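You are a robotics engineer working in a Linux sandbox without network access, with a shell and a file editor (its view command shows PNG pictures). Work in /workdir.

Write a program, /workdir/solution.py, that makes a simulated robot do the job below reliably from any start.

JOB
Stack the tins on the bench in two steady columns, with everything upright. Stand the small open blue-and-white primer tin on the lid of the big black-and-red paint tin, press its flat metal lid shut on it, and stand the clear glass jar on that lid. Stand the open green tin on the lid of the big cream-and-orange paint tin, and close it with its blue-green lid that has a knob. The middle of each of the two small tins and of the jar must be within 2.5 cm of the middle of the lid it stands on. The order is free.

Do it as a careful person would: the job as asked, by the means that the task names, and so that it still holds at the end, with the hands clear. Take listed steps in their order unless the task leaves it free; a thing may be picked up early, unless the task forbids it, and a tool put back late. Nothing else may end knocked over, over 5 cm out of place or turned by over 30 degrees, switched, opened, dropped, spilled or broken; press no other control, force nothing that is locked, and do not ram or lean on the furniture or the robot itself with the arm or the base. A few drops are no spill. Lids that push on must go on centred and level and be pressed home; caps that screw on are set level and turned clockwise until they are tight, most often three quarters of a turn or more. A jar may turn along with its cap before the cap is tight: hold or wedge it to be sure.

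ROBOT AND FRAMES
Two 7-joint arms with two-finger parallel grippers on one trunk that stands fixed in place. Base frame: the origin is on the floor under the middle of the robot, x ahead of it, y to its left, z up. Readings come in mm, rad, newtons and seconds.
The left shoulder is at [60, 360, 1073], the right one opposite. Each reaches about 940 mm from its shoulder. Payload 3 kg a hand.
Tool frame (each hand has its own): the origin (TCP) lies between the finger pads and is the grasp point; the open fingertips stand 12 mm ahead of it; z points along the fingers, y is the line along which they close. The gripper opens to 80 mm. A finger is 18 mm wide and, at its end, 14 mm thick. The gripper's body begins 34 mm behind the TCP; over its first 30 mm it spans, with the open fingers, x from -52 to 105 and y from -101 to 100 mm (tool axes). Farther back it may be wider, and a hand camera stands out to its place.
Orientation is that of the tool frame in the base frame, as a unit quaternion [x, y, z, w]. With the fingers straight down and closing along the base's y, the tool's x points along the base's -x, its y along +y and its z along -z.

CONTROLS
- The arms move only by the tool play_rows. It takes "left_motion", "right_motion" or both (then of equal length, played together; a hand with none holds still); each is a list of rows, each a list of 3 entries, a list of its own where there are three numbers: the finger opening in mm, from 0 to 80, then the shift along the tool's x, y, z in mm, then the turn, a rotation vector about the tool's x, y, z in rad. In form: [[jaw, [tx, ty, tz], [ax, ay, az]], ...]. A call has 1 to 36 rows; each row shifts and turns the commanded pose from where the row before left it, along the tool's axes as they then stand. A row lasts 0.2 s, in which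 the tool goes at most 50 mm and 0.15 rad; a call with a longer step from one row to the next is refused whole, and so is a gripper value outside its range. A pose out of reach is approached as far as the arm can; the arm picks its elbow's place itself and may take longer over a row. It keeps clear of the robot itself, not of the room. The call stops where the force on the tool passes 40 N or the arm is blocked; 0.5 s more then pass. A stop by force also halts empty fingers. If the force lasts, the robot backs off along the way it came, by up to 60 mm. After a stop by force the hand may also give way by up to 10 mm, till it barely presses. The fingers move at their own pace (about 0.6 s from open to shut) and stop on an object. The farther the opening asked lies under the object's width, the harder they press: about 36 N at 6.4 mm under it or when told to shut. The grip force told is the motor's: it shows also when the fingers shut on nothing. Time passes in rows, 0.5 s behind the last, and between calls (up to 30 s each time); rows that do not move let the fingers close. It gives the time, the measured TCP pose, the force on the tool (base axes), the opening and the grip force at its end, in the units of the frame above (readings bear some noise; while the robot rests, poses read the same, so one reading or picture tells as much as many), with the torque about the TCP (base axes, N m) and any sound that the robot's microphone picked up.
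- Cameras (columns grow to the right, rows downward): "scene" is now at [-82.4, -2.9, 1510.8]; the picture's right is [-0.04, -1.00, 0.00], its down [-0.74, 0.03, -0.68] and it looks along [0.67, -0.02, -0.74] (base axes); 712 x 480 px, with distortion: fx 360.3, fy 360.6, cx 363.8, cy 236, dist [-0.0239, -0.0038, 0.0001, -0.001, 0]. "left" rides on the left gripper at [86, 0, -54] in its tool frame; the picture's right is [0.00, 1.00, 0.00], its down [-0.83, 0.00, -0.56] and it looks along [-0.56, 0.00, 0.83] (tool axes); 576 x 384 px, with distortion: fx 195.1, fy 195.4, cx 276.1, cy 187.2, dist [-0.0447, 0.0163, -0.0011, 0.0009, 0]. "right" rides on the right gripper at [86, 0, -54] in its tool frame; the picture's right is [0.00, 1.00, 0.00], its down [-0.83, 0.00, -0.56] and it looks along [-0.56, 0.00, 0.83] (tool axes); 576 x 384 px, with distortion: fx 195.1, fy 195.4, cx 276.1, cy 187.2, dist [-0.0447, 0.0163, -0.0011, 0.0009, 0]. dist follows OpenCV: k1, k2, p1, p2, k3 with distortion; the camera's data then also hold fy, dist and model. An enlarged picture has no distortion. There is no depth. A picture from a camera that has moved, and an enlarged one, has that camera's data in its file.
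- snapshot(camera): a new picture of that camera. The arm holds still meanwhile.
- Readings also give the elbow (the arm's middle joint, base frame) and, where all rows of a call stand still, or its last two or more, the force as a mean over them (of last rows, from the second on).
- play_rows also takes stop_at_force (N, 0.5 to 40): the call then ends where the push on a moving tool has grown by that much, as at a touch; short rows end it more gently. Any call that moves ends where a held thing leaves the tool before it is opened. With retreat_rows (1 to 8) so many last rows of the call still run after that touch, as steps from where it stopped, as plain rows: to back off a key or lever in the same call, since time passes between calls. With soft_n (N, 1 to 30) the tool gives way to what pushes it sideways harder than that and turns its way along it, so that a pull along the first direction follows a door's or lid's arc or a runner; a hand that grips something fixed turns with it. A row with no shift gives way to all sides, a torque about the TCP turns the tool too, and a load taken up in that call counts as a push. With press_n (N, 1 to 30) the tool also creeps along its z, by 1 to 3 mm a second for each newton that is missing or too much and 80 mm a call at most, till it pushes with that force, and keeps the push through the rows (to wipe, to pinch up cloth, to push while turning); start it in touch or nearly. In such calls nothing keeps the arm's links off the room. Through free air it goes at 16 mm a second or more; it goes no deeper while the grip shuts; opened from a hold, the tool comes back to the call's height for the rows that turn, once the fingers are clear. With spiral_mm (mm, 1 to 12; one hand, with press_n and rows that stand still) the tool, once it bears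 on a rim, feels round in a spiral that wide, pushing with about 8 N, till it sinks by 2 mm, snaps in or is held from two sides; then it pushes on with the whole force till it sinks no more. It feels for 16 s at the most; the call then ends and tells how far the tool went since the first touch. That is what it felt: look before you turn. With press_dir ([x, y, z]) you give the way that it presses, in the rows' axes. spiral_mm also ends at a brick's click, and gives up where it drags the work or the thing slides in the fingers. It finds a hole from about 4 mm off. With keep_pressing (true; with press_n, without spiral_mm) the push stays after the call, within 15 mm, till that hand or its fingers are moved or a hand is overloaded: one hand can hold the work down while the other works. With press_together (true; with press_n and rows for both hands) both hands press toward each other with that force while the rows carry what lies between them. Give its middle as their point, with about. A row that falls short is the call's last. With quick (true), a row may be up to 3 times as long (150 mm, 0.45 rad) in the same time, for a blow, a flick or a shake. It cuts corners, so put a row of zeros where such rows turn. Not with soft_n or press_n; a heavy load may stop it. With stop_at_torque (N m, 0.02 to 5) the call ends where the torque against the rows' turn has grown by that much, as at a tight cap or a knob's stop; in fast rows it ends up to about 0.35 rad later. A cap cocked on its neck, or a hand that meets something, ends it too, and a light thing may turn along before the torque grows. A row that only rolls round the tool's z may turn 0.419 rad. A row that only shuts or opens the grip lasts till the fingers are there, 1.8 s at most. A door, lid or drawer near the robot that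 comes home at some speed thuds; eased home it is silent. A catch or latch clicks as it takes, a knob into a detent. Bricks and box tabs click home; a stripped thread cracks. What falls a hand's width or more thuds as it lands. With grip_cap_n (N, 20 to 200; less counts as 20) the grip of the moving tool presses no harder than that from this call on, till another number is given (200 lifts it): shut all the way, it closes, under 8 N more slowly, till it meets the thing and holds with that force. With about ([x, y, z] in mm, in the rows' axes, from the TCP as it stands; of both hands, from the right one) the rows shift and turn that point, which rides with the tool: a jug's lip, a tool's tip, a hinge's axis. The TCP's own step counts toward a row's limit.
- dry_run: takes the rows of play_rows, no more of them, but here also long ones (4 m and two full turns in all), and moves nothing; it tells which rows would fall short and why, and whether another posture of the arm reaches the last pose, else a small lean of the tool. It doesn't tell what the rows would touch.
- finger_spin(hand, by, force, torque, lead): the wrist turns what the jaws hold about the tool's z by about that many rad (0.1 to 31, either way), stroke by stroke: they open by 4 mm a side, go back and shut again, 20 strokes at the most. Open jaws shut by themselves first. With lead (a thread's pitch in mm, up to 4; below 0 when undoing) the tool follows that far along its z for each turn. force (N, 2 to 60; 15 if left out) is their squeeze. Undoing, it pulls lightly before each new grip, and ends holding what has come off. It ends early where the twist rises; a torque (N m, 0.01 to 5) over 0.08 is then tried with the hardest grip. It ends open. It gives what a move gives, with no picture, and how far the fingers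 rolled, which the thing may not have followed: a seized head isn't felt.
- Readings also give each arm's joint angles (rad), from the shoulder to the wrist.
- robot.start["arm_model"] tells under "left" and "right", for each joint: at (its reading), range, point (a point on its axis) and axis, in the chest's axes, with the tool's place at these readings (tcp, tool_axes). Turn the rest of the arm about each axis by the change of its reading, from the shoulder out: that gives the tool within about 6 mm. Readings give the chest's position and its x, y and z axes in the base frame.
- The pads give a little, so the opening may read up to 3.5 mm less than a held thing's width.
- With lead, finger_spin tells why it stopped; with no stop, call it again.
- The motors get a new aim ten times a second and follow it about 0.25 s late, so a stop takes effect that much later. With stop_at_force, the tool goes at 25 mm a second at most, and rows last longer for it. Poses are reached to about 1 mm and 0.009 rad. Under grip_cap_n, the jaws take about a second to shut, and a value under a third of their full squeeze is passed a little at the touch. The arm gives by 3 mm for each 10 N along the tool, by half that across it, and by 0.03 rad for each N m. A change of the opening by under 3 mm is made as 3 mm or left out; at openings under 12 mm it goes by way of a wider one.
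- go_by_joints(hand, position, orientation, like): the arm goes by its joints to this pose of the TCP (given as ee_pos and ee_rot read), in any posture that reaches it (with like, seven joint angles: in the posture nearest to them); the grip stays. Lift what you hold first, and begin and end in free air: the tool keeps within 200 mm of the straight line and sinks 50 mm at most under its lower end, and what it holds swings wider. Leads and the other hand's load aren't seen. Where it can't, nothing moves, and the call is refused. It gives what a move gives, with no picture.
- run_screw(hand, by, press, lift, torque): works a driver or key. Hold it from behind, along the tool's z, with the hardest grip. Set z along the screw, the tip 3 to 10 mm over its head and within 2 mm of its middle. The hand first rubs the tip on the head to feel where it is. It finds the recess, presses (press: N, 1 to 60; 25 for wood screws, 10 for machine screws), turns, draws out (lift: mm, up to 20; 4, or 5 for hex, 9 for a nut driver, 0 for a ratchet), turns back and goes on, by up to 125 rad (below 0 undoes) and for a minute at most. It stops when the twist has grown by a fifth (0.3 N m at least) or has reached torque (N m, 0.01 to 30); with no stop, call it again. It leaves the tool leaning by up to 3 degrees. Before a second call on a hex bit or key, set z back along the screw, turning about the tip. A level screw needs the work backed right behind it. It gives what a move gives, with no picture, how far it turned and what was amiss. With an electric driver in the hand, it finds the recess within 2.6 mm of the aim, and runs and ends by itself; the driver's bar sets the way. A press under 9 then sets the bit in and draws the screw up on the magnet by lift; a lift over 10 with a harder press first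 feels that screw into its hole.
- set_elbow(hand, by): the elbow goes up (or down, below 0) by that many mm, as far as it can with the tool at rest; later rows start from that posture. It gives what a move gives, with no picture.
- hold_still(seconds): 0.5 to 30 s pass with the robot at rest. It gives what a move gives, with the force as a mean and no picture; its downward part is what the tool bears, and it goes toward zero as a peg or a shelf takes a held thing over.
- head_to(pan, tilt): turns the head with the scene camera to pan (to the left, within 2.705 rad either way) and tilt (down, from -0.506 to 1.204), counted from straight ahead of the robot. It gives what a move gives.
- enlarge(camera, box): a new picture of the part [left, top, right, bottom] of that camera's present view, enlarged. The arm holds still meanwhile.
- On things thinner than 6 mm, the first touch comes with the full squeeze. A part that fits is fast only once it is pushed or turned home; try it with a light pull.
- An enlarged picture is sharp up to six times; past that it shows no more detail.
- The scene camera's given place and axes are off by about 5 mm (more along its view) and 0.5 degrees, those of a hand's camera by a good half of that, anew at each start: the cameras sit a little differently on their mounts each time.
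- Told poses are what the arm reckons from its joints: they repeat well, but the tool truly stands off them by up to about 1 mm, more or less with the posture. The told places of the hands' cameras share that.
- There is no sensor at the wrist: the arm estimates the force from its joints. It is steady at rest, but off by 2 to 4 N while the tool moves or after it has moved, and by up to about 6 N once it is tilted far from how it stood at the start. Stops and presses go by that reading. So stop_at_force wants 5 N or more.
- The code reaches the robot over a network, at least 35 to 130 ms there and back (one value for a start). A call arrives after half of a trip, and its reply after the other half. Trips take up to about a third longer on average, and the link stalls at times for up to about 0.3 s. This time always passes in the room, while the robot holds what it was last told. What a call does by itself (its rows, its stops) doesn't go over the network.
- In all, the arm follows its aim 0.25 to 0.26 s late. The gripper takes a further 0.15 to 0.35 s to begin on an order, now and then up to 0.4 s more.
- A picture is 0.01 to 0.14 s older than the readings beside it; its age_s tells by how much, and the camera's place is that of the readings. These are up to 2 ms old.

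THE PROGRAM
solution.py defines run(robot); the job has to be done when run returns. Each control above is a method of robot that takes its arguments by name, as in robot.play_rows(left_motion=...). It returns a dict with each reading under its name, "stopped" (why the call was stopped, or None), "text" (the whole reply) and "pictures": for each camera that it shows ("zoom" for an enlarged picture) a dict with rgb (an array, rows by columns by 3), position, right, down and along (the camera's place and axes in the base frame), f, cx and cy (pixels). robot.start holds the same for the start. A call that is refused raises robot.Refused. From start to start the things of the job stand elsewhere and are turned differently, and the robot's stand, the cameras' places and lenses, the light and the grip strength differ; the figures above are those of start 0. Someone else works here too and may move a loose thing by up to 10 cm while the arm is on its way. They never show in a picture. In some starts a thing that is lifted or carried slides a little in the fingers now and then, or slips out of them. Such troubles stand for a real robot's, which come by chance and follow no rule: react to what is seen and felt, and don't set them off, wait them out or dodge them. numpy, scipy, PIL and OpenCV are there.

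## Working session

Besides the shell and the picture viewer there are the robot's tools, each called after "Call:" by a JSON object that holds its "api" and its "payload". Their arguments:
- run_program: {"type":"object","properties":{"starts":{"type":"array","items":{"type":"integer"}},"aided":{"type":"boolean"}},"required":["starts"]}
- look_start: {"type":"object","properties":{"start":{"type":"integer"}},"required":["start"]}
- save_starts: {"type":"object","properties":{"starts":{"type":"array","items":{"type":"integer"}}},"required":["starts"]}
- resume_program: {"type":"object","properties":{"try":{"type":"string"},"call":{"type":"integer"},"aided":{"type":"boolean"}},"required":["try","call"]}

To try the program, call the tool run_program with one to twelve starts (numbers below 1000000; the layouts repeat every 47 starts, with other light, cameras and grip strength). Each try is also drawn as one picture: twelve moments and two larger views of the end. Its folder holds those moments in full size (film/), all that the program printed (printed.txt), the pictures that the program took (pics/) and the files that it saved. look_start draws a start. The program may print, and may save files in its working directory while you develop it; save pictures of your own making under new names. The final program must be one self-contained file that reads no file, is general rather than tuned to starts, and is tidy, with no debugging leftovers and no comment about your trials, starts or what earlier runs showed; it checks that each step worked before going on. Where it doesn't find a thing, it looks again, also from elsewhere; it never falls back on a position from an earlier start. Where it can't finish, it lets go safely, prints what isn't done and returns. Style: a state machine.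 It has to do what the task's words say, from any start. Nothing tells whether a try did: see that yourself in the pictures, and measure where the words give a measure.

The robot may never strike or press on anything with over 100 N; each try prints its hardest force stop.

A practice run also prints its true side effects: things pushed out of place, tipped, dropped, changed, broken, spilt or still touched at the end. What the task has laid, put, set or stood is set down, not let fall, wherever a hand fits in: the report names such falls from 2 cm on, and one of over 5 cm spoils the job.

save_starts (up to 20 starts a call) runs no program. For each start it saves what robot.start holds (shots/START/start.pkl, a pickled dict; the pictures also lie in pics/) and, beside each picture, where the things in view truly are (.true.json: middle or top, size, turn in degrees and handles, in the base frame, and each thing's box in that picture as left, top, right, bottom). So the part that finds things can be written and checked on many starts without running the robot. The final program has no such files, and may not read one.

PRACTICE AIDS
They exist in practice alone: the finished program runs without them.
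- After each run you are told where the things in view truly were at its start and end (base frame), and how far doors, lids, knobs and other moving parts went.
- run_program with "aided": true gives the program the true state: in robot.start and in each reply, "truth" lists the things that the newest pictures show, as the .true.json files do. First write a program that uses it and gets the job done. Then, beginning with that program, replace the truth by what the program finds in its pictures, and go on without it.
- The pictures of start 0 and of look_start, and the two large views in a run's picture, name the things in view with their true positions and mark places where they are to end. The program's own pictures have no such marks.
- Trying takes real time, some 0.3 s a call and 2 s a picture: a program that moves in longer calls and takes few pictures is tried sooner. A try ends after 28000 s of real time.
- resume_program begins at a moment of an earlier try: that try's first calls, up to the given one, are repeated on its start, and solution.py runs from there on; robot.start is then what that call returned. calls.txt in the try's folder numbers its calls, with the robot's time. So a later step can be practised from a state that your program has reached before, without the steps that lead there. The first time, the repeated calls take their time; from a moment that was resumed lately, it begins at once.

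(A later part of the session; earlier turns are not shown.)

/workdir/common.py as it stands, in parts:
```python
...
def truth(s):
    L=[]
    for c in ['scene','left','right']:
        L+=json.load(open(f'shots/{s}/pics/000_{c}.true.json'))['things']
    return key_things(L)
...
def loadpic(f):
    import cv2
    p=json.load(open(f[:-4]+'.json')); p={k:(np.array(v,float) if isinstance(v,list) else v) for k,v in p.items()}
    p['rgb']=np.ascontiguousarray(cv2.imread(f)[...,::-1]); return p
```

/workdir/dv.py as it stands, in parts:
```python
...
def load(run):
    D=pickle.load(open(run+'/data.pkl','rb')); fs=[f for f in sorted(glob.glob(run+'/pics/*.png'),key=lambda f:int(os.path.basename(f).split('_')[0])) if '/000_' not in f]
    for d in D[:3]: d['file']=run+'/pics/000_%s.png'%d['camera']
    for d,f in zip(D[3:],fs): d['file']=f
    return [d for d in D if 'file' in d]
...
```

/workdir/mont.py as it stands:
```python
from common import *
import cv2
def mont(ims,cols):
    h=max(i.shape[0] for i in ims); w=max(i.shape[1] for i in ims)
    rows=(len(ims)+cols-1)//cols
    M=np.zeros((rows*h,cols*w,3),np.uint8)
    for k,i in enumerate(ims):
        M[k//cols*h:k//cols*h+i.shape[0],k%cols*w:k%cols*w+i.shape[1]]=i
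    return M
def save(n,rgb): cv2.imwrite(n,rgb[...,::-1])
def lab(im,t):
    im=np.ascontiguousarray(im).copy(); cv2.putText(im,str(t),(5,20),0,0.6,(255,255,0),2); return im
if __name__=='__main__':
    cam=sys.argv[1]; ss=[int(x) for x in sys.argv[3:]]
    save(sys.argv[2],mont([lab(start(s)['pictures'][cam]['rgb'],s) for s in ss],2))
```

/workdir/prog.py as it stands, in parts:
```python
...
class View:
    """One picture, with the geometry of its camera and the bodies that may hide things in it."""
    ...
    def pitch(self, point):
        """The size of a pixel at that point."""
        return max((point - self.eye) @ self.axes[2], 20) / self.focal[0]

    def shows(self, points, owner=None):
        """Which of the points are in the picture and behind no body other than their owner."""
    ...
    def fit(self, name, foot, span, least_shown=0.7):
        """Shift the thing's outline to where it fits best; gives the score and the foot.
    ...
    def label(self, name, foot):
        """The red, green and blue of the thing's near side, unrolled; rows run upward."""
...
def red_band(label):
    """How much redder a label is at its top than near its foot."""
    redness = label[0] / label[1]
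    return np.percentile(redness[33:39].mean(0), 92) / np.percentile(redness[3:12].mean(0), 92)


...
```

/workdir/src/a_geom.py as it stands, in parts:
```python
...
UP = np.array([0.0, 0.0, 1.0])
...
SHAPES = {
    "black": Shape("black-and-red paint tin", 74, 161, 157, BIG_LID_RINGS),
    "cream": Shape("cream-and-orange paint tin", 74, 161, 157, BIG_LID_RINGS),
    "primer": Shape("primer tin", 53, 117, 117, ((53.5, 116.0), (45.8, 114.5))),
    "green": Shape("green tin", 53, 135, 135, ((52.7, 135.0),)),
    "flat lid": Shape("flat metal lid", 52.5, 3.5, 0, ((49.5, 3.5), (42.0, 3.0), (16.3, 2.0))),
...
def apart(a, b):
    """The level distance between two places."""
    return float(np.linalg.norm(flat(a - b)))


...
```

```bash
cd /workdir && cat src/b_view.py; cat dev.py; cat t30.py; ls; ls shots | wc -l
```

```text
# -------------------------------------------------------------------------- pictures

def structure(image, blur, pool):
    """The image's gradients as doubled-angle cosine, doubled-angle sine and energy."""
    image = cv2.GaussianBlur(image, (0, 0), blur)
    gx, gy = (cv2.Scharr(image, -1, dx, 1 - dx, scale=1 / 32) for dx in (1, 0))
    parts = [gx * gx - gy * gy, 2 * gx * gy, gx * gx + gy * gy]
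    mean = np.full((1, 3), 1 / 3)
    return cv2.GaussianBlur(np.dstack([cv2.transform(part, mean) for part in parts]), (0, 0), pool)


def edge_field(image, glass, seen=None):
    """How the edge at each pixel runs, as two harmonics that hardly depend on its contrast.

    Glass shows only by thin lines, so for it plain steps in brightness are played down.
    """
    seen = np.ones(image.shape[:2], bool) if seen is None else seen
    if glass:
        plain = cv2.medianBlur(np.clip(image - 10, 0, 255).astype(np.uint8), 9) + np.float32(10)
        tensor = structure(image - plain, 0.5, 1.8)
        floor = 0.4 * np.percentile(tensor[seen, 2], 40) + 0.6 * structure(plain, 0.5, 1.8)[..., 2]
    else:
        tensor = structure(image, 0.9, 0.9)
        floor = 1.5 * np.percentile(tensor[seen, 2], 40)
    cos, sin = (seen * tensor[..., i] / (tensor[..., 2] + floor + 0.05) for i in (0, 1))
    size = np.hypot(cos, sin) + 1e-6
    return np.dstack([cos, sin, (cos * cos - sin * sin) / size, 2 * cos * sin / size]).astype("f")


def harmonics(normal):
    """The pattern that scores 1 in an edge field on an edge with this normal (rad)."""
    return 0.5 * np.stack([wave(k * normal) for k in (2, 4) for wave in (np.cos, np.sin)], -1)


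def ring_scores(field, radius):
    """How well a circle of this radius (pixels) round each pixel fits the edge field."""
    ticks = np.arange(-int(radius) - 2, int(radius) + 3)
    x, y = np.meshgrid(ticks, ticks)
    weight = np.clip(1.5 - abs(np.hypot(x, y) - radius), 0, 1)
    kernel = (weight[..., None] / weight.sum() * harmonics(np.arctan2(y, x))).astype("f")
    return sum(cv2.filter2D(field[..., i], -1, kernel[..., i], borderType=cv2.BORDER_CONSTANT)
               for i in range(4))


def square_grid(middle, span, step):
    ticks = np.arange(-span, span + step / 2, step)
    x, y = np.meshgrid(ticks, ticks)
    return middle + np.dstack([x, y, np.zeros_like(x)])


def peaks(scores, grid, count, window):
    """The grid's places with the highest local maxima of the scores."""
    tops = (scores == ndimage.maximum_filter(scores, window)) & (scores > 0.03)
    return grid[tops][np.argsort(-scores[tops])[:count]]


def outline(shape, foot, eye):
    """The lines of a thing as seen from the eye, each as points from its foot, tangents and weight."""
    full_turn = np.linspace(0, 2 * np.pi, 120, endpoint=False)
    ray = foot + shape.height * UP - eye
    top_weight = np.clip(-3 * ray[2] / np.linalg.norm(ray) - 0.4, 0.1, 1) * (0.4 if shape.glass else 1)
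    lines = [(*arc(*ring, full_turn), top_weight / len(shape.rings)) for ring in shape.rings]
    if shape.wall and apart(eye, foot) > 1.15 * shape.radius:
        facing, half = np.radians(heading(eye - foot)), np.arccos(shape.radius / apart(eye, foot))
        bottom, tangents = arc(shape.radius, 0.5, facing + np.linspace(-half, half, 50))
        rise = np.outer(np.linspace(0.1, 0.9, 25) * shape.wall, UP)
        for end in bottom[[0, -1]]:
            lines.append((end + rise, np.tile(UP, (25, 1)), 0.15 * half * min(1, shape.wall / 100)))
        if not shape.glass:
            lines.append((bottom, tangents, 0.25 * half))
    total = sum(weight for _, _, weight in lines)
    return [(points, tangents, weight / total) for points, tangents, weight in lines]


def remount(eye, axes, offset):
    """A camera's place and axes after a shift and a small turn (six numbers, in its own axes)."""
    return eye + offset[:3] @ axes, Rotation.from_rotvec(offset[3:]).as_matrix().T @ axes


class View:
    """One picture, with the geometry of its camera and the bodies that may hide things in it."""

    def __init__(self, camera, picture, offset, bodies):
        self.camera, self.rgb, self.bodies = camera, picture["rgb"], bodies
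        self.told = (np.array(picture["position"], float),
                     np.array([picture[axis] for axis in ("right", "down", "along")], float))
        self.eye, self.axes = remount(*self.told, offset)
        self.size = np.array(self.rgb.shape[1::-1])
        self.focal = np.array([picture["f"], picture.get("fy", picture["f"])])
        self.centre = np.array([picture["cx"], picture["cy"]])
        self.distortion = picture.get("dist", np.zeros(5))
        self.fields = {}

    @cached_property
    def tone(self):
        return np.sqrt(self.rgb.astype("f") + 10) * 16

    def seen_in(self, frame):
        """The same picture, with places counted in another frame."""
        view = copy(self)
        view.eye, view.axes, view.tone = frame.to_tool(self.eye), self.axes @ frame.rot, self.tone
        return view

    def project(self, points):
        local = (points - self.eye) @ self.axes.T
        x, y = (np.clip(local[..., i] / np.maximum(local[..., 2], 1e-3), -2.2, 2.2) for i in (0, 1))
        k1, k2, p1, p2, k3 = self.distortion
        r2 = np.minimum(x * x + y * y, 3.6)
        gain = 1 + r2 * (k1 + r2 * (k2 + r2 * k3)) + 2 * (p1 * y + p2 * x)
        return np.stack([x * gain + p2 * r2, y * gain + p1 * r2], -1) * self.focal + self.centre

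    def covers(self, pixels):
        return ((pixels > 1) & (pixels < self.size - 2)).all(-1)

    def pitch(self, point):
        """The size of a pixel at that point."""
        return max((point - self.eye) @ self.axes[2], 20) / self.focal[0]

    def shows(self, points, owner=None):
        """Which of the points are in the picture and behind no body other than their owner."""
        shown = self.covers(self.project(points))
        rays = points - self.eye
        length = (flat(rays) ** 2).sum(-1) + 1e-9
        for name, foot in self.bodies.items():
            if name != owner and not SHAPES[name].glass:
                shape, offset = SHAPES[name], flat(foot - self.eye)
                nearest = rays @ offset / length
                half = np.sqrt(np.maximum(nearest ** 2 - (offset @ offset - shape.radius ** 2) / length, 0))
                shares = np.clip([nearest - half, nearest + half], 0, 0.97)
                heights = self.eye[2] - foot[2] + shares * rays[..., 2]
                shown &= ~((shares[1] > shares[0]) & (heights.max(0) > 0) & (heights.min(0) < shape.wall))
        return shown

    def line_fit(self, points, tangents, glass=False):
        """How well the picture's edges follow the tangents at the points: 0 by chance, 1 at best."""
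        if glass not in self.fields:
            self.fields[glass] = edge_field(self.tone, glass)
        pixels = self.project(points)
        along = self.project(points + tangents) - pixels
        found = cv2.remap(self.fields[glass], pixels.astype("f"), None, cv2.INTER_LINEAR)
        return (found * harmonics(np.arctan2(along[..., 0], -along[..., 1]))).sum(-1)

    def ring_fit(self, shape, grid):
        """How well the shape's circles fit with its foot at each place of a level grid."""
        step = grid[0, 1, 0] - grid[0, 0, 0]
        blur = 0.4 * step / self.pitch(grid.mean((0, 1)) + shape.height * UP)
        tone = cv2.GaussianBlur(self.tone, (0, 0), blur) if blur > 0.5 else self.tone
        scores, plane, field = np.zeros(grid.shape[:2], "f"), -np.inf, None
        for radius, height in shape.rings:
            if abs(height - plane) > step:
                pixels, plane = self.project(grid + height * UP).astype("f"), height
                seen = self.covers(pixels)
                if not seen.any():
                    break
                plan = cv2.remap(tone, pixels, None, cv2.INTER_LINEAR, borderMode=cv2.BORDER_REPLICATE)
                field = edge_field(plan, shape.glass, seen)
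            scores += ring_scores(field, radius / step)
        return scores / len(shape.rings)

    def side_fits(self, shape, feet):
        """How well the shape's left and right sides fit with its foot at each of these places."""
        offsets = flat(self.eye - feet)
        facing = np.arctan2(offsets[:, 1], offsets[:, 0])
        half = np.arccos(np.minimum(shape.radius / np.linalg.norm(offsets, axis=1), 1))
        rise = np.outer(np.linspace(0.15, 0.85, 25) * shape.wall, UP)
        ends = [feet + arc(shape.radius, 0, facing + side * half)[0] for side in (1, -1)]
        return [self.line_fit(end[:, None] + rise, UP, shape.glass).mean(1) for end in ends]

    def fit(self, name, foot, span, least_shown=0.7):
        """Shift the thing's outline to where it fits best; gives the score and the foot.

        Glass is easily mistaken, so a low power makes it score only if all of its lines show.
        """
        shape = SHAPES[name]
        power = 0.3 if shape.glass else 1.0
        lines = []
        for points, tangents, weight in outline(shape, foot, self.eye):
            shown = self.shows(foot + points, name)
            if shown.any():
                lines.append((points[shown], tangents[shown], weight * shown.mean()))
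        if not lines:
            return 0.0, foot
        total = sum(weight for _, _, weight in lines)
        for reach in (span, 0.3 * span):
            feet = square_grid(foot, reach, reach / 4).reshape(-1, 1, 3)
            scores = sum(
                weight * self.line_fit(feet + points, tangents, shape.glass).mean(1).clip(0) ** power
                for points, tangents, weight in lines) / total
            foot = feet[scores.argmax(), 0]
        return float(scores.max() ** (1 / power) * min(1.0, total / least_shown)), foot

    def find(self, name, near, span):
        """The places within the span that look like the thing, as (score, foot), best first."""
        shape = SHAPES[name]
        step = float(np.clip(self.pitch(near + shape.height * UP), 0.7, 3.0))
        grid = square_grid(near, span + shape.radius, step)
        scores = self.ring_fit(shape, grid) * (np.linalg.norm(grid - near, axis=-1) < span)
        fits = [self.fit(name, foot, 2.2 * step) for foot in peaks(scores, grid, 4, int(10 / step))]
        return sorted([*fits, self.fit(name, near, 8)], key=lambda fit: -fit[0])

    def label(self, name, foot):
        """The red, green and blue of the thing's near side, unrolled; rows run upward."""
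        shape = SHAPES[name]
        angles = np.radians(heading(self.eye - foot)) + np.linspace(-1.25, 1.25, 60)
        side = np.array([arc(shape.radius, share * shape.wall, angles)[0]
                         for share in np.linspace(0.04, 0.94, 40)])
        colours = cv2.remap(self.rgb, self.project(foot + side).astype("f"), None, cv2.INTER_LINEAR)
        return np.moveaxis(colours + 4.0, -1, 0)


def red_band(label):
    """How much redder a label is at its top than near its foot."""
    redness = label[0] / label[1]
    return np.percentile(redness[33:39].mean(0), 92) / np.percentile(redness[3:12].mean(0), 92)


def greenness(label):
    return np.median((label[1] / np.sqrt(label[0] * label[2]))[15:])


LOOKALIKES = (("black", "cream", red_band), ("green", "primer", greenness))


def likely_places(views, name, grid):
    """The few places of the grid where the views together best suggest the thing."""
    slack = int(round(16 / (grid[0, 1, 0] - grid[0, 0, 0]))) | 1
    total = sum(ndimage.maximum_filter(np.maximum(view.ring_fit(SHAPES[name], grid), 0), slack) ** 2
                for view in views)
    return peaks(cv2.GaussianBlur(np.sqrt(total), (0, 0), slack / 3), grid, 10, 3 * slack)


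def find_by_sides(views, name, near):
    """Where views from several sides show the thing's upright sides near a place, if they do."""
    feet = square_grid(near, 45, 1.0).reshape(-1, 3)
    fits = np.array([view.side_fits(SHAPES[name], feet) for view in views])
    scores = np.sqrt(fits.clip(0)).mean((0, 1)) ** 2
    return feet[scores.argmax()] if scores.max() > 0.14 + 0.2 / len(views) else None


def find_propped(views, name, foot):
    """A tin that leans, if the views show it near the foot: the frame it is upright in, and its foot."""
    shape = SHAPES[name]
    for span in (30, 10):
        fits = []
        for axis, angle in product(range(0, 360, 20), (4, 10, 15, 20)):
            rise = direction(angle)[:2] @ [shape.height, shape.radius] - shape.height
            frame = BASE.turned(foot + shape.height * UP, direction(axis), angle).raised(rise)
            scores, feet = zip(*(view.seen_in(frame).find(name, foot, span)[0] for view in views))
            fits.append((np.mean(scores), frame, feet[-1]))
        score, frame, foot = max(fits, key=lambda fit: fit[0])
        if score < shape.least_score + 0.07:
            return None
    return frame, foot


def find_edge(view, lid):
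    """The bench's front edge: the first long straight line on the robot's side of the flat lid."""
    def line_scores(angle, offsets):
        along = direction(angle + 90)
        points = (lid - offsets[:, None, None] * direction(angle)
                  + np.linspace(-220, 220, 110)[:, None] * along)
        is_bare = np.linalg.norm(points - lid, axis=-1) > SHAPES["flat lid"].radius
        shown = view.covers(view.project(points)) & is_bare
        return (shown * view.line_fit(points, along)).sum(1) / np.maximum(shown.sum(1), 60)

    angles, offsets = np.arange(-70, 70, 0.5), np.arange(4.0, 220.0)
    scores = np.array([line_scores(angle, offsets) for angle in angles])
    best = scores.max(0)
    lines = np.flatnonzero((best > 0.62) & (best == ndimage.maximum_filter(best, 7)))
    if not len(lines):
        return None
    angle = angles[scores[:, lines[0]].argmax()]
    return Edge(lid - offsets[lines[0]] * direction(angle), angle)




# ======================= dev only =======================
import resource, pickle, time, traceback
np.set_printoptions(precision=1, suppress=True, linewidth=200)
TRUTH = {}
DATA = []
def log(*a):
    with open('log.txt', 'a') as f: print(*a, file=f)
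def _truth(things):
    big = []
    for t in things or []:
        if 'size' not in t: continue
        n = t['name']; k = {'primer tin': 'primer', 'brush jar': 'jar', 'spacer tin': 'green', 'setting timer': 'timer'}.get(n)
        if n == 'lid':
            if sorted(t['size'])[1] > 135 and 'handles' not in t:
                if not any(apart(np.array(b['centre']), np.array(t['centre'])) < 20 for b in big): big.append(t)
            else: k = 'knob lid' if 'handles' in t else 'flat lid'
        if k: _set(k, t)
    if 'black' not in TRUTH and len(big) == 2:
        big.sort(key=lambda t: -t['centre'][1]); TRUTH['black'], TRUTH['cream'] = big
    elif 'black' in TRUTH:
        for t in big: _set(min(('black', 'cream'), key=lambda k: apart(np.array(TRUTH[k]['centre']), np.array(t['centre']))), t)
def _set(k, t):
    if k in TRUTH and (np.linalg.norm(np.subtract(t['centre'], TRUTH[k]['centre'])) > 1.5 or abs(t['tilt'] - TRUTH[k]['tilt']) > 1):
        log('        TRUE', k, TRUTH[k]['centre'], '->', t['centre'], 'tilt', t['tilt'], t['foot_top_z'])
    TRUTH[k] = t
def _err(name, foot):
    return (foot[:2] - TRUTH[name]['centre'][:2]) if name in TRUTH else None
_N = [0]
_call = Link.call
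def call(self, control, **a):
    r = _call(self, control, **a); _N[0] += 1
    h = a.get('hand') or ('left' if 'left_motion' in a else 'right' if 'right_motion' in a else None)
    extra = [l for l in r['text'].split('\n') if l.startswith('heard')]
    if control == 'dry_run':
        if 'every row' not in r['text']: log('    #%d dry' % _N[0], r['text'][:600])
    elif h:
        opts = {k: v for k, v in a.items() if k in ('stop_at_force', 'press_n', 'spiral_mm')}
        log('    #%d %.1f' % (_N[0], r['time_s']), h[0], control[:4], len(a.get(h + '_motion', [])), opts or '', r[h + '_ee_pos'], 'F', r[h + '_force'], 'T', r[h + '_ft_torque'], 'w', r[h + '_width'], r[h + '_grasp_force'], 'q', np.array(r[h + '_joint angles']), (r['stopped'] or '')[:90], *extra)
    _truth(r.get('truth'))
    return r
Link.call = call
_view = Eyes.view
def view(self, camera, picture):
    v = _view(self, camera, picture); v.idx = len(DATA)
    p = dict(picture); p['rgb'] = None
    DATA.append(dict(n=_N[0], camera=camera, pic=p, offset=self.offsets[camera], bodies=v.bodies, truth=dict(TRUTH), pose=tuple(self.carrier(camera)), by=[f.name for f in traceback.extract_stack()[-9:-1]], finds=[]))
    return v
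Eyes.view = view
_find = View.find
def find(self, name, near, span):
    r = _find(self, name, near, span); DATA[self.idx]['finds'].append((name, near, span))
    by = [f.name for f in traceback.extract_stack()[-4:-1]]
    if by[1] != 'find_propped': log('      #%d find' % _N[0], by[1], self.camera, name, span, 'pitch %.2f' % self.pitch(near), ' '.join('%.2f' % s for s, _ in r), r[0][1] if r else None, 'err', _err(name, r[0][1]) if r else None)
    return r
View.find = find
_fit = View.fit
def fit(self, name, foot, span, **k):
    r = _fit(self, name, foot, span, **k)
    if k: log('      #%d fit' % _N[0], name, '%.2f' % r[0], r[1] - foot, 'err', _err(name, r[1]))
    return r
View.fit = fit
_prop = find_propped
def find_propped(views, name, foot):
    r = _prop(views, name, foot)
    log('      #%d propped' % _N[0], len(views), foot, r and ('axis', np.round(r[0].rot[:, 2], 2).tolist(), 'mid', r[0].to_base(r[1] + SHAPES[name].height / 2 * UP), 'true', TRUTH.get(name), ['%.2f' % _fit(v.seen_in(r[0]), name, r[1], 8)[0] for v in views]))
    return r
_sides = find_by_sides
def find_by_sides(views, name, near):
    r = _sides(views, name, near)
    log('      #%d sides' % _N[0], len(views), r is not None and ('off', r - near, 'err', _err(name, r), [np.round(v.side_fits(SHAPES[name], r[None]), 2).ravel().tolist() for v in views]))
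    return r
_edge = find_edge
def find_edge(view, lid):
    e = _edge(view, lid); log('      EDGE', e, e and e.inset(lid)); return e
def _wrap(name):
    f = getattr(Job, name)
    def g(self):
        log('STATE', name, '#%d' % _N[0], 't=%.0f' % self.worker.link.readings['time_s'], 'rss=%d' % (resource.getrusage(0).ru_maxrss // 1024), 'sys=%.0f' % resource.getrusage(0).ru_stime, 'cpu %.0f' % time.process_time())
        try: r = f(self)
        except Trouble as t:
            log('TROUBLE', name, t); raise
        log('  world', ' '.join('%s%s' % (k, _err(k, v) if k in TRUTH else v) for k, v in self.world.feet.items()))
        if name == 'calibrate': log('  offsets', {k: np.r_[v[:3], v[3:] * 1000] for k, v in self.eyes.offsets.items()})
        return r
    setattr(Job, name, g)
for _s in State:
    if _s is not State.DONE: _wrap(_s.name.lower())
_choose = Worker.choose_grip
def choose(self, name):
    g = _choose(self, name); log('  GRIP', name, g.arm.side, g[1:]); return g
Worker.choose_grip = choose
_run = run
def run(robot):
    _truth(robot.start.get('truth'))
    try: _run(robot)
    except Exception:
        log(traceback.format_exc()); raise
    finally: pickle.dump(DATA, open('data.pkl', 'wb'))
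from dv import *
def V(run,n):
    f=glob.glob('runs/%s/pics/%d_*.png'%(run,n))[0]
    p=json.load(open(f[:-4]+'.json')); p['rgb']=np.ascontiguousarray(cv2.imread(f)[...,::-1]); return View('x',p,np.zeros(6),{})
if __name__=='__main__':
    a,b,c=(V('042_start218',n) for n in (247,255,264))
    r=c.find('jar',np.array([613,-466,1043.5]),28); print(r)
    print(c.find('flat lid',np.array([613,-466,1040.]),28))
    im=np.vstack([np.hstack([draw(a),draw(b)]),np.hstack([cv2.resize(draw(c),(576,384)),cv2.resize(draw(c,'jar',r[0][1]),(576,384))])])
    cv2.imwrite('v/j218.png',im[...,::-1])
build.sh
carry.py
common.py
dev.py
dv.py
ed.py
gs.py
lastm.py
lib0.py
mont.py
old
pics
prog.py
rs.py
runs
shots
sl.sh
solution.py
src
st.sh
start0
summ.py
t14.py
t15.py
t16.py
t17.py
t18.py
t19.py
t20.py
t21.py
t22.py
t23.py
t24.py
t25.py
t26.py
t27.py
t28.py
t29.py
t30.py
t31.py
t32.py
t33.py
t34.py
t35.py
t36.py
v
vis.py
vp.py
x_fault.py
x_fault2.py
x_green.py
x_jar.py
x_jar2.py
x_knob.py
x_lean.py
x_off.py
x_plan.py
x_res.py
x_try.py
x_weak.py
52
```

```bash
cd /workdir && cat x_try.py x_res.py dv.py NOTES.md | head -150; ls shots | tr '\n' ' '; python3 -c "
from PIL import Image
import glob
fs=sorted(glob.glob('runs/046_start265/pics/0[0-5]*.png'))
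fs=[f for f in fs if int(f.split('/')[-1][:3])<=55]
print(len(fs))
o=Image.new('RGB',(300*6,200*((len(fs)+5)//6)))
for i,f in enumerate(fs): o.paste(Image.open(f).convert('RGB').resize((300,200)),((i%6)*300,(i//6)*200))
o.save('/tmp/m265b.png')
"
```

```text
def run(robot):
    w = Worker(robot); arm = w.arms['right']; arm.jaw = 32.0
    p = arm.pose; print(p.pos, p.rot[:, 2], w.link.readings['right_joint angles'], arm.strain(p), robot.start['arm_model']['right']['range'])
    for tag, g in (('up5', [p.raised(5)]), ('up10', [p.raised(10)]), ('up20', [p.raised(20)]), ('up60', [p.raised(60)]), ('rest', [arm.rest]), ('back', [p.raised(20).shifted(-20 * direction(arm.bearing(p.pos)))])):
        print(tag, w.link.call('dry_run', right_motion=arm.rows(g))['text'][:260])

def resume(robot, feet, shut, handled):
    for c in ('scene', 'left', 'right'):
        robot.start.setdefault('pictures', {})[c] = robot.snapshot(camera=c)['pictures'][c]
    job = Job(robot); w = job.world
    for a, q in (('left', [0.091, -0.23, 0.084, 2.042, 0.017, 1.33, 0.169]), ('right', [0.14, -0.244, 0.148, 1.92, 0.035, 1.464, 0.279])): job.arms[a].home_posture = q
    for k, v in feet.items(): w.feet[k] = np.array(v, float)
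    w.shut = set(shut); job.tries[State.CALIBRATE] = 1; job.tries[State.SURVEY] = 1; job.handled = list(handled)
    job.eyes.sort_lookalikes = lambda: None
    job.run()
def _run(robot):
    resume(robot, {'black': (776, 141, 762), 'cream': (828, -73, 762), 'primer': (781, 145, 923), 'flat lid': (780, 145, 1040), 'knob lid': (670, -400, 762), 'timer': (630, 160, 762), 'jar': (625, -74, 762)}, ['flat lid'], ['primer', 'flat lid', 'green'])
# offline access to the views of dev runs
import pickle,glob,json,os,sys,cv2,numpy as np
import prog
from prog import *
from mont import mont,save,lab
np.set_printoptions(precision=2,suppress=True,linewidth=190)
def load(run):
    D=pickle.load(open(run+'/data.pkl','rb')); fs=[f for f in sorted(glob.glob(run+'/pics/*.png'),key=lambda f:int(os.path.basename(f).split('_')[0])) if '/000_' not in f]
    for d in D[:3]: d['file']=run+'/pics/000_%s.png'%d['camera']
    for d,f in zip(D[3:],fs): d['file']=f
    return [d for d in D if 'file' in d]
def view(d,offset=None):
    p=dict(d['pic']); p['rgb']=np.ascontiguousarray(cv2.imread(d['file'])[...,::-1]); return View(d['camera'],p,d['offset'] if offset is None else offset,d['bodies'])
def tfoot(d,name):
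    t=d['truth'][name]; return np.r_[t['centre'][:2],t['foot_top_z'][0]]
def draw(v,name=None,foot=None,k=1,gain=True):
    im=np.clip((v.tone-50)*1.25,0,255).astype('u1') if gain else v.rgb.copy()
    im=cv2.resize(im,None,fx=k,fy=k,interpolation=cv2.INTER_CUBIC)
    if name:
        for p in v.project(foot+np.vstack([l[0] for l in outline(SHAPES[name],foot,v.eye)]))[::5]: cv2.circle(im,tuple(np.round((p+.5)*k-.5).astype(int).tolist()),1,(255,0,0),-1)
    return im
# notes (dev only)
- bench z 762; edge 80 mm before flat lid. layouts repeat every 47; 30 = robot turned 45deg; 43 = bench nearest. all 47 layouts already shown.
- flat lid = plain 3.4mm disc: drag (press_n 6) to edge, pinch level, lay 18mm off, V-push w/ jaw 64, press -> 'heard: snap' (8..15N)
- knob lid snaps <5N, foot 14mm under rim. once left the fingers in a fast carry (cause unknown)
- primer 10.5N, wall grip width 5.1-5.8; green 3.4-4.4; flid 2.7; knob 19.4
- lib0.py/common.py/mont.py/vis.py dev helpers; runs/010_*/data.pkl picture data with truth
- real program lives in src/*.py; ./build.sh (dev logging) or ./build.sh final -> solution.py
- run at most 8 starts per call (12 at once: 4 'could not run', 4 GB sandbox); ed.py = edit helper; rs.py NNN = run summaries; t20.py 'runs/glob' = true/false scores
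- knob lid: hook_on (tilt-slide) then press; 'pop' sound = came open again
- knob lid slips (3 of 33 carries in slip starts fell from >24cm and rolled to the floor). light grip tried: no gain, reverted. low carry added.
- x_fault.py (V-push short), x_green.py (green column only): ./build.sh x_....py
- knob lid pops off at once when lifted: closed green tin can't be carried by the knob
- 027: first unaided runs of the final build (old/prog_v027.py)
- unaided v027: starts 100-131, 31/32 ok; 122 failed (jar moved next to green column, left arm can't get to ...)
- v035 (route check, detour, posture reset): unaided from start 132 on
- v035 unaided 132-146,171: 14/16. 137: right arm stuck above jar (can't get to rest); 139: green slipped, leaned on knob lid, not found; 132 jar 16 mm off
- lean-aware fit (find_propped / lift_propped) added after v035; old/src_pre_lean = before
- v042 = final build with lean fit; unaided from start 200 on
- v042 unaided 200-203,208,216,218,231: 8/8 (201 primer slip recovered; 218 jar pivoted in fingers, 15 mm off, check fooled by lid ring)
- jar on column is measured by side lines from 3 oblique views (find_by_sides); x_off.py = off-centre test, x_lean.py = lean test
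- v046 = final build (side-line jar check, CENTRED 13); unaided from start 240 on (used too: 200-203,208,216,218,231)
0 1 10 11 12 13 14 15 16 17 18 19 2 20 21 22 23 24 25 26 27 28 29 3 30 31 32 33 34 35 36 37 38 39 4 40 41 42 43 44 45 46 47 48 49 5 50 51 6 7 8 9 39
```

View /tmp/m265b.png

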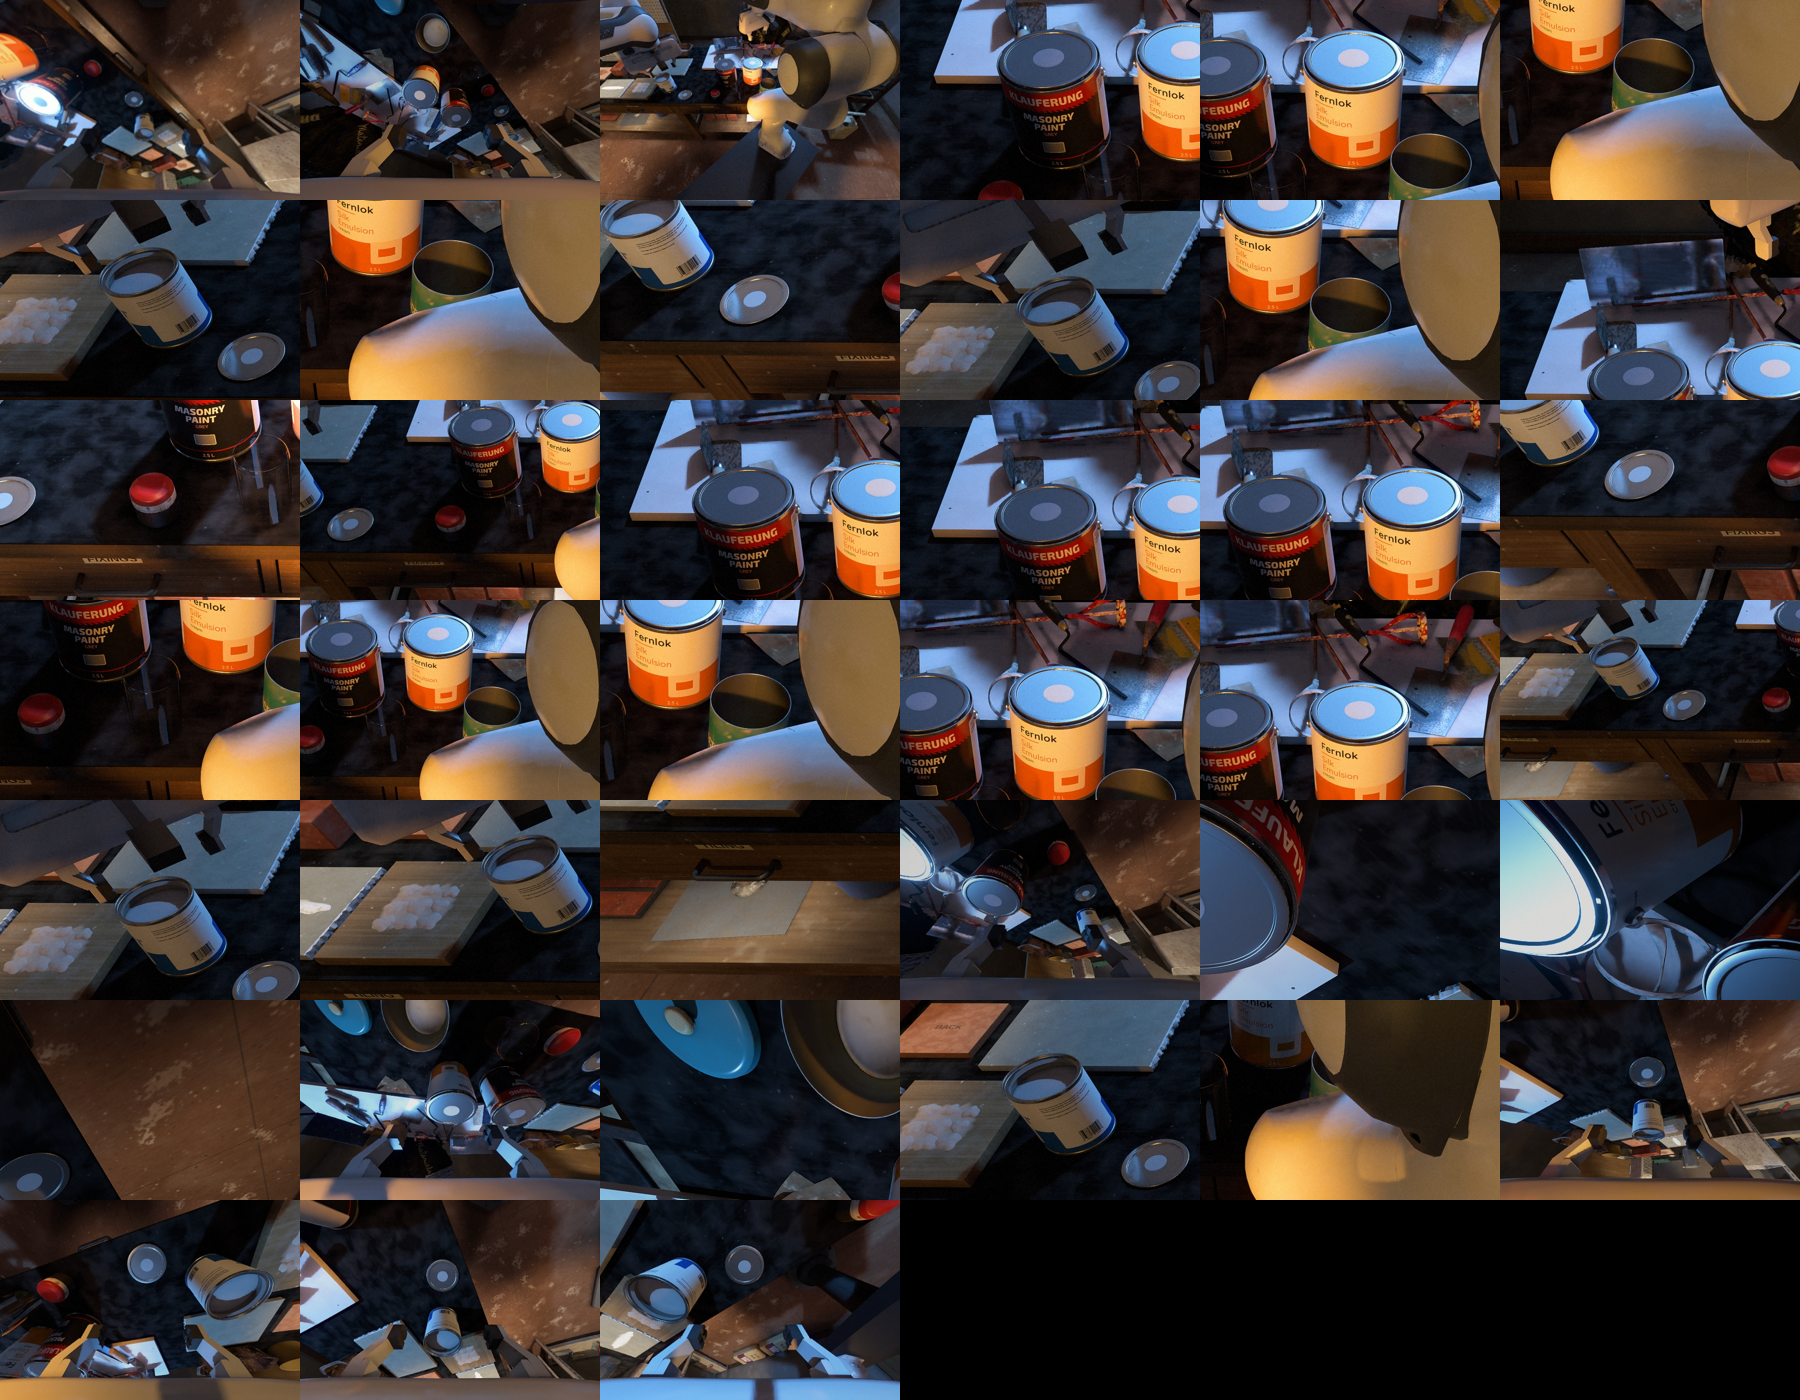

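```bash
cd /workdir && ls shots/30 shots/30/pics; python3 - <<'E'
import json
for t in json.load(open('/workdir/shots/30/pics/000_scene.true.json'))[:40] if isinstance(json.load(open('/workdir/shots/30/pics/000_scene.true.json')),list) else [json.load(open('/workdir/shots/30/pics/000_scene.true.json'))]: print(str(t)[:300])
E
ls runs | wc -l; du -sh runs; ls runs | sed 's/_.*//' | uniq -c | tr '\n' ' '; cat common.py | head -60; nproc; free -m
```

```text
shots/30:
pics
start.pkl

shots/30/pics:
000_left.json
000_left.png
000_left.true.json
000_right.json
000_right.png
000_right.true.json
000_scene.json
000_scene.png
000_scene.true.json
{'time_s': 0.0, 'things': [{'name': 'primer tin', 'centre': [858.0, -88.0, 820.0], 'size': [106.0, 106.0, 117.0], 'yaw': 163.0, 'tilt': 0, 'foot_top_z': [762.0, 879.0], 'box': [143, 227, 196, 281]}, {'name': 'lid', 'centre': [608.0, -467.0, 921.0], 'size': [147.0, 147.0, 4.0], 'yaw': -135.0, 'tilt':
198
5.7G	runs
      1 012       8 013       6 014      12 015       8 016       8 017       8 018       1 019       4 020       8 021       8 022       1 023       6 024       1 025       6 026       8 027       8 028       8 029       8 030       1 031       1 032       1 033       5 034       8 035       8 036       1 037       1 038       1 039       6 040       4 041       8 042       8 043       6 044       5 045       8 046       8 047 import json,pickle,glob,sys
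import numpy as np
def key_things(things):
    out={}
    big=[]
    for t in things:
        if 'size' not in t: continue
        n=t['name']; sz=t['size']
        if n=='primer tin': out['primer']=t
        elif n=='brush jar': out['jar']=t
        elif n=='spacer tin': out['green']=t
        elif n=='setting timer': out['timer']=t
        elif n=='lid':
            m=sorted(sz)[1]
            if m>130:
                if not any(abs(b['centre'][1]-t['centre'][1])<20 for b in big): big.append(t)
            elif 'handles' in t: out['klid']=t
            else: out['flid']=t
        elif n in('emulsion tin','masonry paint tin'): pass
        else: out[n]=t
    big.sort(key=lambda t:-t['centre'][1])
    if len(big)==2: out['black'],out['cream']=big
    return out
def truth(s):
    L=[]
    for c in ['scene','left','right']:
        L+=json.load(open(f'shots/{s}/pics/000_{c}.true.json'))['things']
    return key_things(L)
def start(s): return pickle.load(open(f'shots/{s}/start.pkl','rb'))
def starts(): return sorted(int(p.split('/')[1]) for p in glob.glob('shots/*'))
def loadpic(f):
    import cv2
    p=json.load(open(f[:-4]+'.json')); p={k:(np.array(v,float) if isinstance(v,list) else v) for k,v in p.items()}
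    p['rgb']=np.ascontiguousarray(cv2.imread(f)[...,::-1]); return p
2
               total        used        free      shared  buff/cache   available
Mem:            3987         404        3429          13         425        3582
Swap:              0           0           0
```

```bash
cd /workdir && cat > t37.py <<'E'
# labels of the lookalike tins in the early pictures of all runs
from dv import *
import common
out=[]
runs=sorted(glob.glob('runs/*_start*'))[int(sys.argv[1])::2]
for run in runs:
    s=int(run.split('start')[1].split('_')[0]); T=common.truth(s%47)
    fs=[f for f in sorted(glob.glob(run+'/pics/0[0-6]*.png'))]
    for f in fs:
        p=common.loadpic(f)
        cam='scene' if p['position'][2]>1450 else 'hand'
        feet={k:np.r_[T[k]['centre'][:2],762.] for k in ('primer','green','black','cream') if k in T}
        v=View(cam,p,np.zeros(6),feet)
        for n,o in (('primer','green'),('green','primer'),('black','cream'),('cream','black')):
            if n not in feet: continue
            top=feet[n]+SHAPES[n].height*UP
            if not v.shows(top[None],n)[0] or (top-v.eye)@v.axes[2]<20: continue
            if cam=='scene' and v.pitch(top)>1.2: continue
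            if cam=='hand' and not v.eye[2]-top[2]>0.35*apart(v.eye,top): continue
            sc,ft=v.fit(n,feet[n],16); sc,ft=v.fit(n,ft,5)
            if sc<0.5: continue
            v.bodies={k:b for k,b in feet.items() if k!=n}
            ray=ft+SHAPES[n].height*UP-v.eye; z=762+SHAPES[o].height
            fo=v.eye+ray*(z-v.eye[2])/ray[2]; fo[2]=762
            so,fo=v.fit(o,fo,6); v.bodies=feet
            out.append(dict(f=f,cam=cam,n=n,sc=sc,so=so,ft=ft,fo=fo,lab=v.label(n,ft).astype('f2'),labo=v.label(o,fo).astype('f2'),eye=v.eye,pitch=v.pitch(top)))
pickle.dump(out,open('/tmp/lab%s.pkl'%sys.argv[1],'wb'))
print(len(out))
E
export OMP_NUM_THREADS=1; (time python3 t37.py 0) & (python3 t37.py 1); wait
```

```text
3668
3704
real	4m50.463s
user	3m49.162s
sys	0m18.895s
```

```bash
cd /workdir && cat > t38.py <<'E'
from dv import *
D=pickle.load(open('/tmp/lab0.pkl','rb'))+pickle.load(open('/tmp/lab1.pkl','rb'))
for d in D: d['lab']=d['lab'].astype('f'); d['labo']=d['labo'].astype('f')
def g(l): return l[1]/np.sqrt(l[0]*l[2])
def g2(l): return l[1]/np.maximum(l[0],l[2])
tr={'now':greenness,'p80':lambda l:np.percentile(g(l)[15:],80),'p90':lambda l:np.percentile(g(l)[15:],90),
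 'top70':lambda l:np.percentile(g(l)[28:],70),'top85':lambda l:np.percentile(g(l)[28:],85),'max85':lambda l:np.percentile(g2(l)[15:],85)}
if __name__=='__main__':
  for cam in ('scene','hand'):
    for k,f in tr.items():
        for n in ('primer','green'):
            x=[f(d[w]) for d in D if d['cam']==cam and d['n']==n for w in ('lab','labo')]
            print(cam,k,n,len(x),np.percentile(x,[0,.3,1,5,50,95,99,99.7,100]))
    for n in ('black','cream'):
        x=[red_band(d['lab']) for d in D if d['cam']==cam and d['n']==n]
        print(cam,'red',n,len(x),np.percentile(x,[0,.3,1,5,50,95,99,99.7,100]))
    for n in ('primer','green'):
        x=[d['sc']-d['so'] for d in D if d['cam']==cam and d['n']==n]
        print(cam,'score margin',n,np.percentile(x,[0,.3,1,5,50,95,100]),np.percentile([d['so'] for d in D if d['cam']==cam and d['n']==n],[5,50,95,100]))
  for d in D:
    if 'start265' in d['f'] and d['n'] in('primer','green'): print(d['f'][-14:],d['n'],'%.2f %.2f'%(d['sc'],d['so']),np.array([f(d['lab']) for f in tr.values()]))
E
python3 t38.py
```

```text
scene now primer 1078 [0.88 0.89 0.9  0.9  0.94 1.04 1.09 1.12 1.13]
scene now green 1746 [0.96 0.98 1.   1.   1.39 1.54 1.59 1.62 1.63]
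scene p80 primer 1078 [0.91 0.92 0.93 0.94 1.   1.11 1.2  1.22 1.23]
scene p80 green 1746 [1.   1.   1.   1.3  1.57 1.75 1.8  1.81 1.82]
scene p90 primer 1078 [0.93 0.94 0.94 0.96 1.02 1.13 1.23 1.24 1.25]
scene p90 green 1746 [1.   1.   1.   1.41 1.67 1.88 1.92 1.93 1.95]
scene top70 primer 1078 [0.9  0.91 0.92 0.93 0.99 1.06 1.19 1.22 1.22]
scene top70 green 1746 [1.   1.   1.   1.28 1.5  1.7  1.78 1.8  1.81]
scene top85 primer 1078 [0.92 0.93 0.94 0.94 1.   1.12 1.23 1.25 1.25]
scene top85 green 1746 [1.   1.   1.   1.41 1.64 1.83 1.86 1.87 1.89]
scene max85 primer 1078 [0.76 0.76 0.79 0.8  0.89 1.   1.   1.   1.  ]
scene max85 green 1746 [1.   1.   1.   1.05 1.33 1.56 1.61 1.62 1.65]
scene red black 777 [0.82 0.83 1.16 2.03 3.81 6.3  7.77 8.18 8.51]
scene red cream 764 [0.44 0.44 0.47 0.48 0.5  0.74 0.91 1.14 1.26]
scene score margin primer [0.   0.02 0.04 0.07 0.15 0.24 0.3 ] [0.54 0.68 0.74 0.76]
scene score margin green [0.15 0.16 0.18 0.23 0.39 0.51 0.57] [0.38 0.48 0.59 0.68]
hand now primer 3014 [0.87 0.89 0.89 0.91 0.96 1.03 1.08 1.1  1.12]
hand now green 2102 [0.96 0.99 1.   1.02 1.25 1.43 1.47 1.49 1.59]
hand p80 primer 3014 [0.89 0.91 0.92 0.94 1.01 1.1  1.16 1.18 1.2 ]
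hand p80 green 2102 [0.99 1.   1.   1.09 1.43 1.64 1.69 1.73 1.79]
hand p90 primer 3014 [0.9  0.93 0.94 0.96 1.04 1.14 1.18 1.2  1.23]
hand p90 green 2102 [1.   1.   1.   1.13 1.51 1.76 1.82 1.85 1.93]
hand top70 primer 3014 [0.89 0.91 0.92 0.93 1.   1.08 1.14 1.17 1.2 ]
hand top70 green 2102 [0.98 1.   1.   1.06 1.38 1.58 1.65 1.67 1.72]
hand top85 primer 3014 [0.9  0.92 0.93 0.95 1.02 1.11 1.17 1.2  1.22]
hand top85 green 2102 [1.   1.   1.   1.1  1.48 1.73 1.79 1.82 1.9 ]
hand max85 primer 3014 [0.73 0.76 0.78 0.82 0.89 1.   1.   1.   1.  ]
hand max85 green 2102 [0.77 0.82 0.84 0.91 1.14 1.42 1.53 1.6  1.65]
hand red black 891 [0.59 0.64 0.79 1.17 2.67 4.41 5.69 7.07 8.43]
hand red cream 970 [0.33 0.38 0.43 0.48 0.53 0.88 1.02 1.11 1.36]
hand score margin primer [-0.08 -0.06 -0.02  0.04  0.37  0.64  0.78] [0.15 0.37 0.73 0.95]
hand score margin green [0.06 0.08 0.09 0.14 0.31 0.54 0.85] [0.31 0.6  0.73 0.82]
s/000_left.png primer 0.65 0.50 [1.05 1.07 1.07 1.06 1.07 0.85]
/000_right.png green 0.95 0.78 [0.98 1.   1.01 0.99 1.   0.92]
s/002_zoom.png green 0.90 0.52 [1.   1.33 1.55 1.4  1.61 1.05]
s/003_zoom.png green 0.64 0.39 [0.96 1.4  1.6  1.42 1.62 1.09]
s/004_zoom.png primer 0.83 0.60 [1.04 1.06 1.07 1.05 1.06 0.82]
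s/005_zoom.png green 0.64 0.40 [0.96 1.4  1.61 1.41 1.64 1.09]
s/006_zoom.png primer 0.85 0.56 [1.05 1.07 1.08 1.06 1.07 0.84]
s/007_zoom.png primer 0.82 0.61 [1.04 1.06 1.07 1.05 1.06 0.83]
s/009_zoom.png green 0.63 0.38 [0.96 1.39 1.59 1.41 1.62 1.09]
s/018_zoom.png green 0.62 0.42 [0.96 1.39 1.58 1.41 1.62 1.08]
s/019_zoom.png green 0.64 0.38 [0.96 1.39 1.59 1.41 1.61 1.1 ]
s/022_zoom.png primer 0.83 0.62 [1.04 1.06 1.07 1.05 1.06 0.83]
s/023_zoom.png primer 0.83 0.59 [1.04 1.06 1.07 1.05 1.06 0.83]
s/024_zoom.png primer 0.83 0.62 [1.04 1.06 1.07 1.05 1.06 0.83]
/038_right.png green 0.88 0.53 [1.   1.   1.02 1.   1.   1.  ]
s/039_zoom.png green 0.54 0.34 [1. 1. 1. 1. 1. 1.]
s/040_zoom.png primer 0.82 0.60 [1.04 1.06 1.08 1.06 1.07 0.82]
/045_right.png primer 0.74 0.28 [1.04 1.06 1.08 1.05 1.07 0.85]
/048_right.png primer 0.86 0.32 [1.05 1.07 1.08 1.06 1.07 0.84]
/052_right.png primer 0.81 0.38 [1.05 1.08 1.1  1.07 1.09 0.83]
/055_right.png primer 0.88 0.34 [1.05 1.09 1.1  1.08 1.09 0.81]
/067_right.png green 0.92 0.33 [1.28 1.41 1.54 1.36 1.57 1.1 ]
s/068_zoom.png green 0.95 0.31 [1.28 1.44 1.6  1.41 1.65 1.1 ]
```

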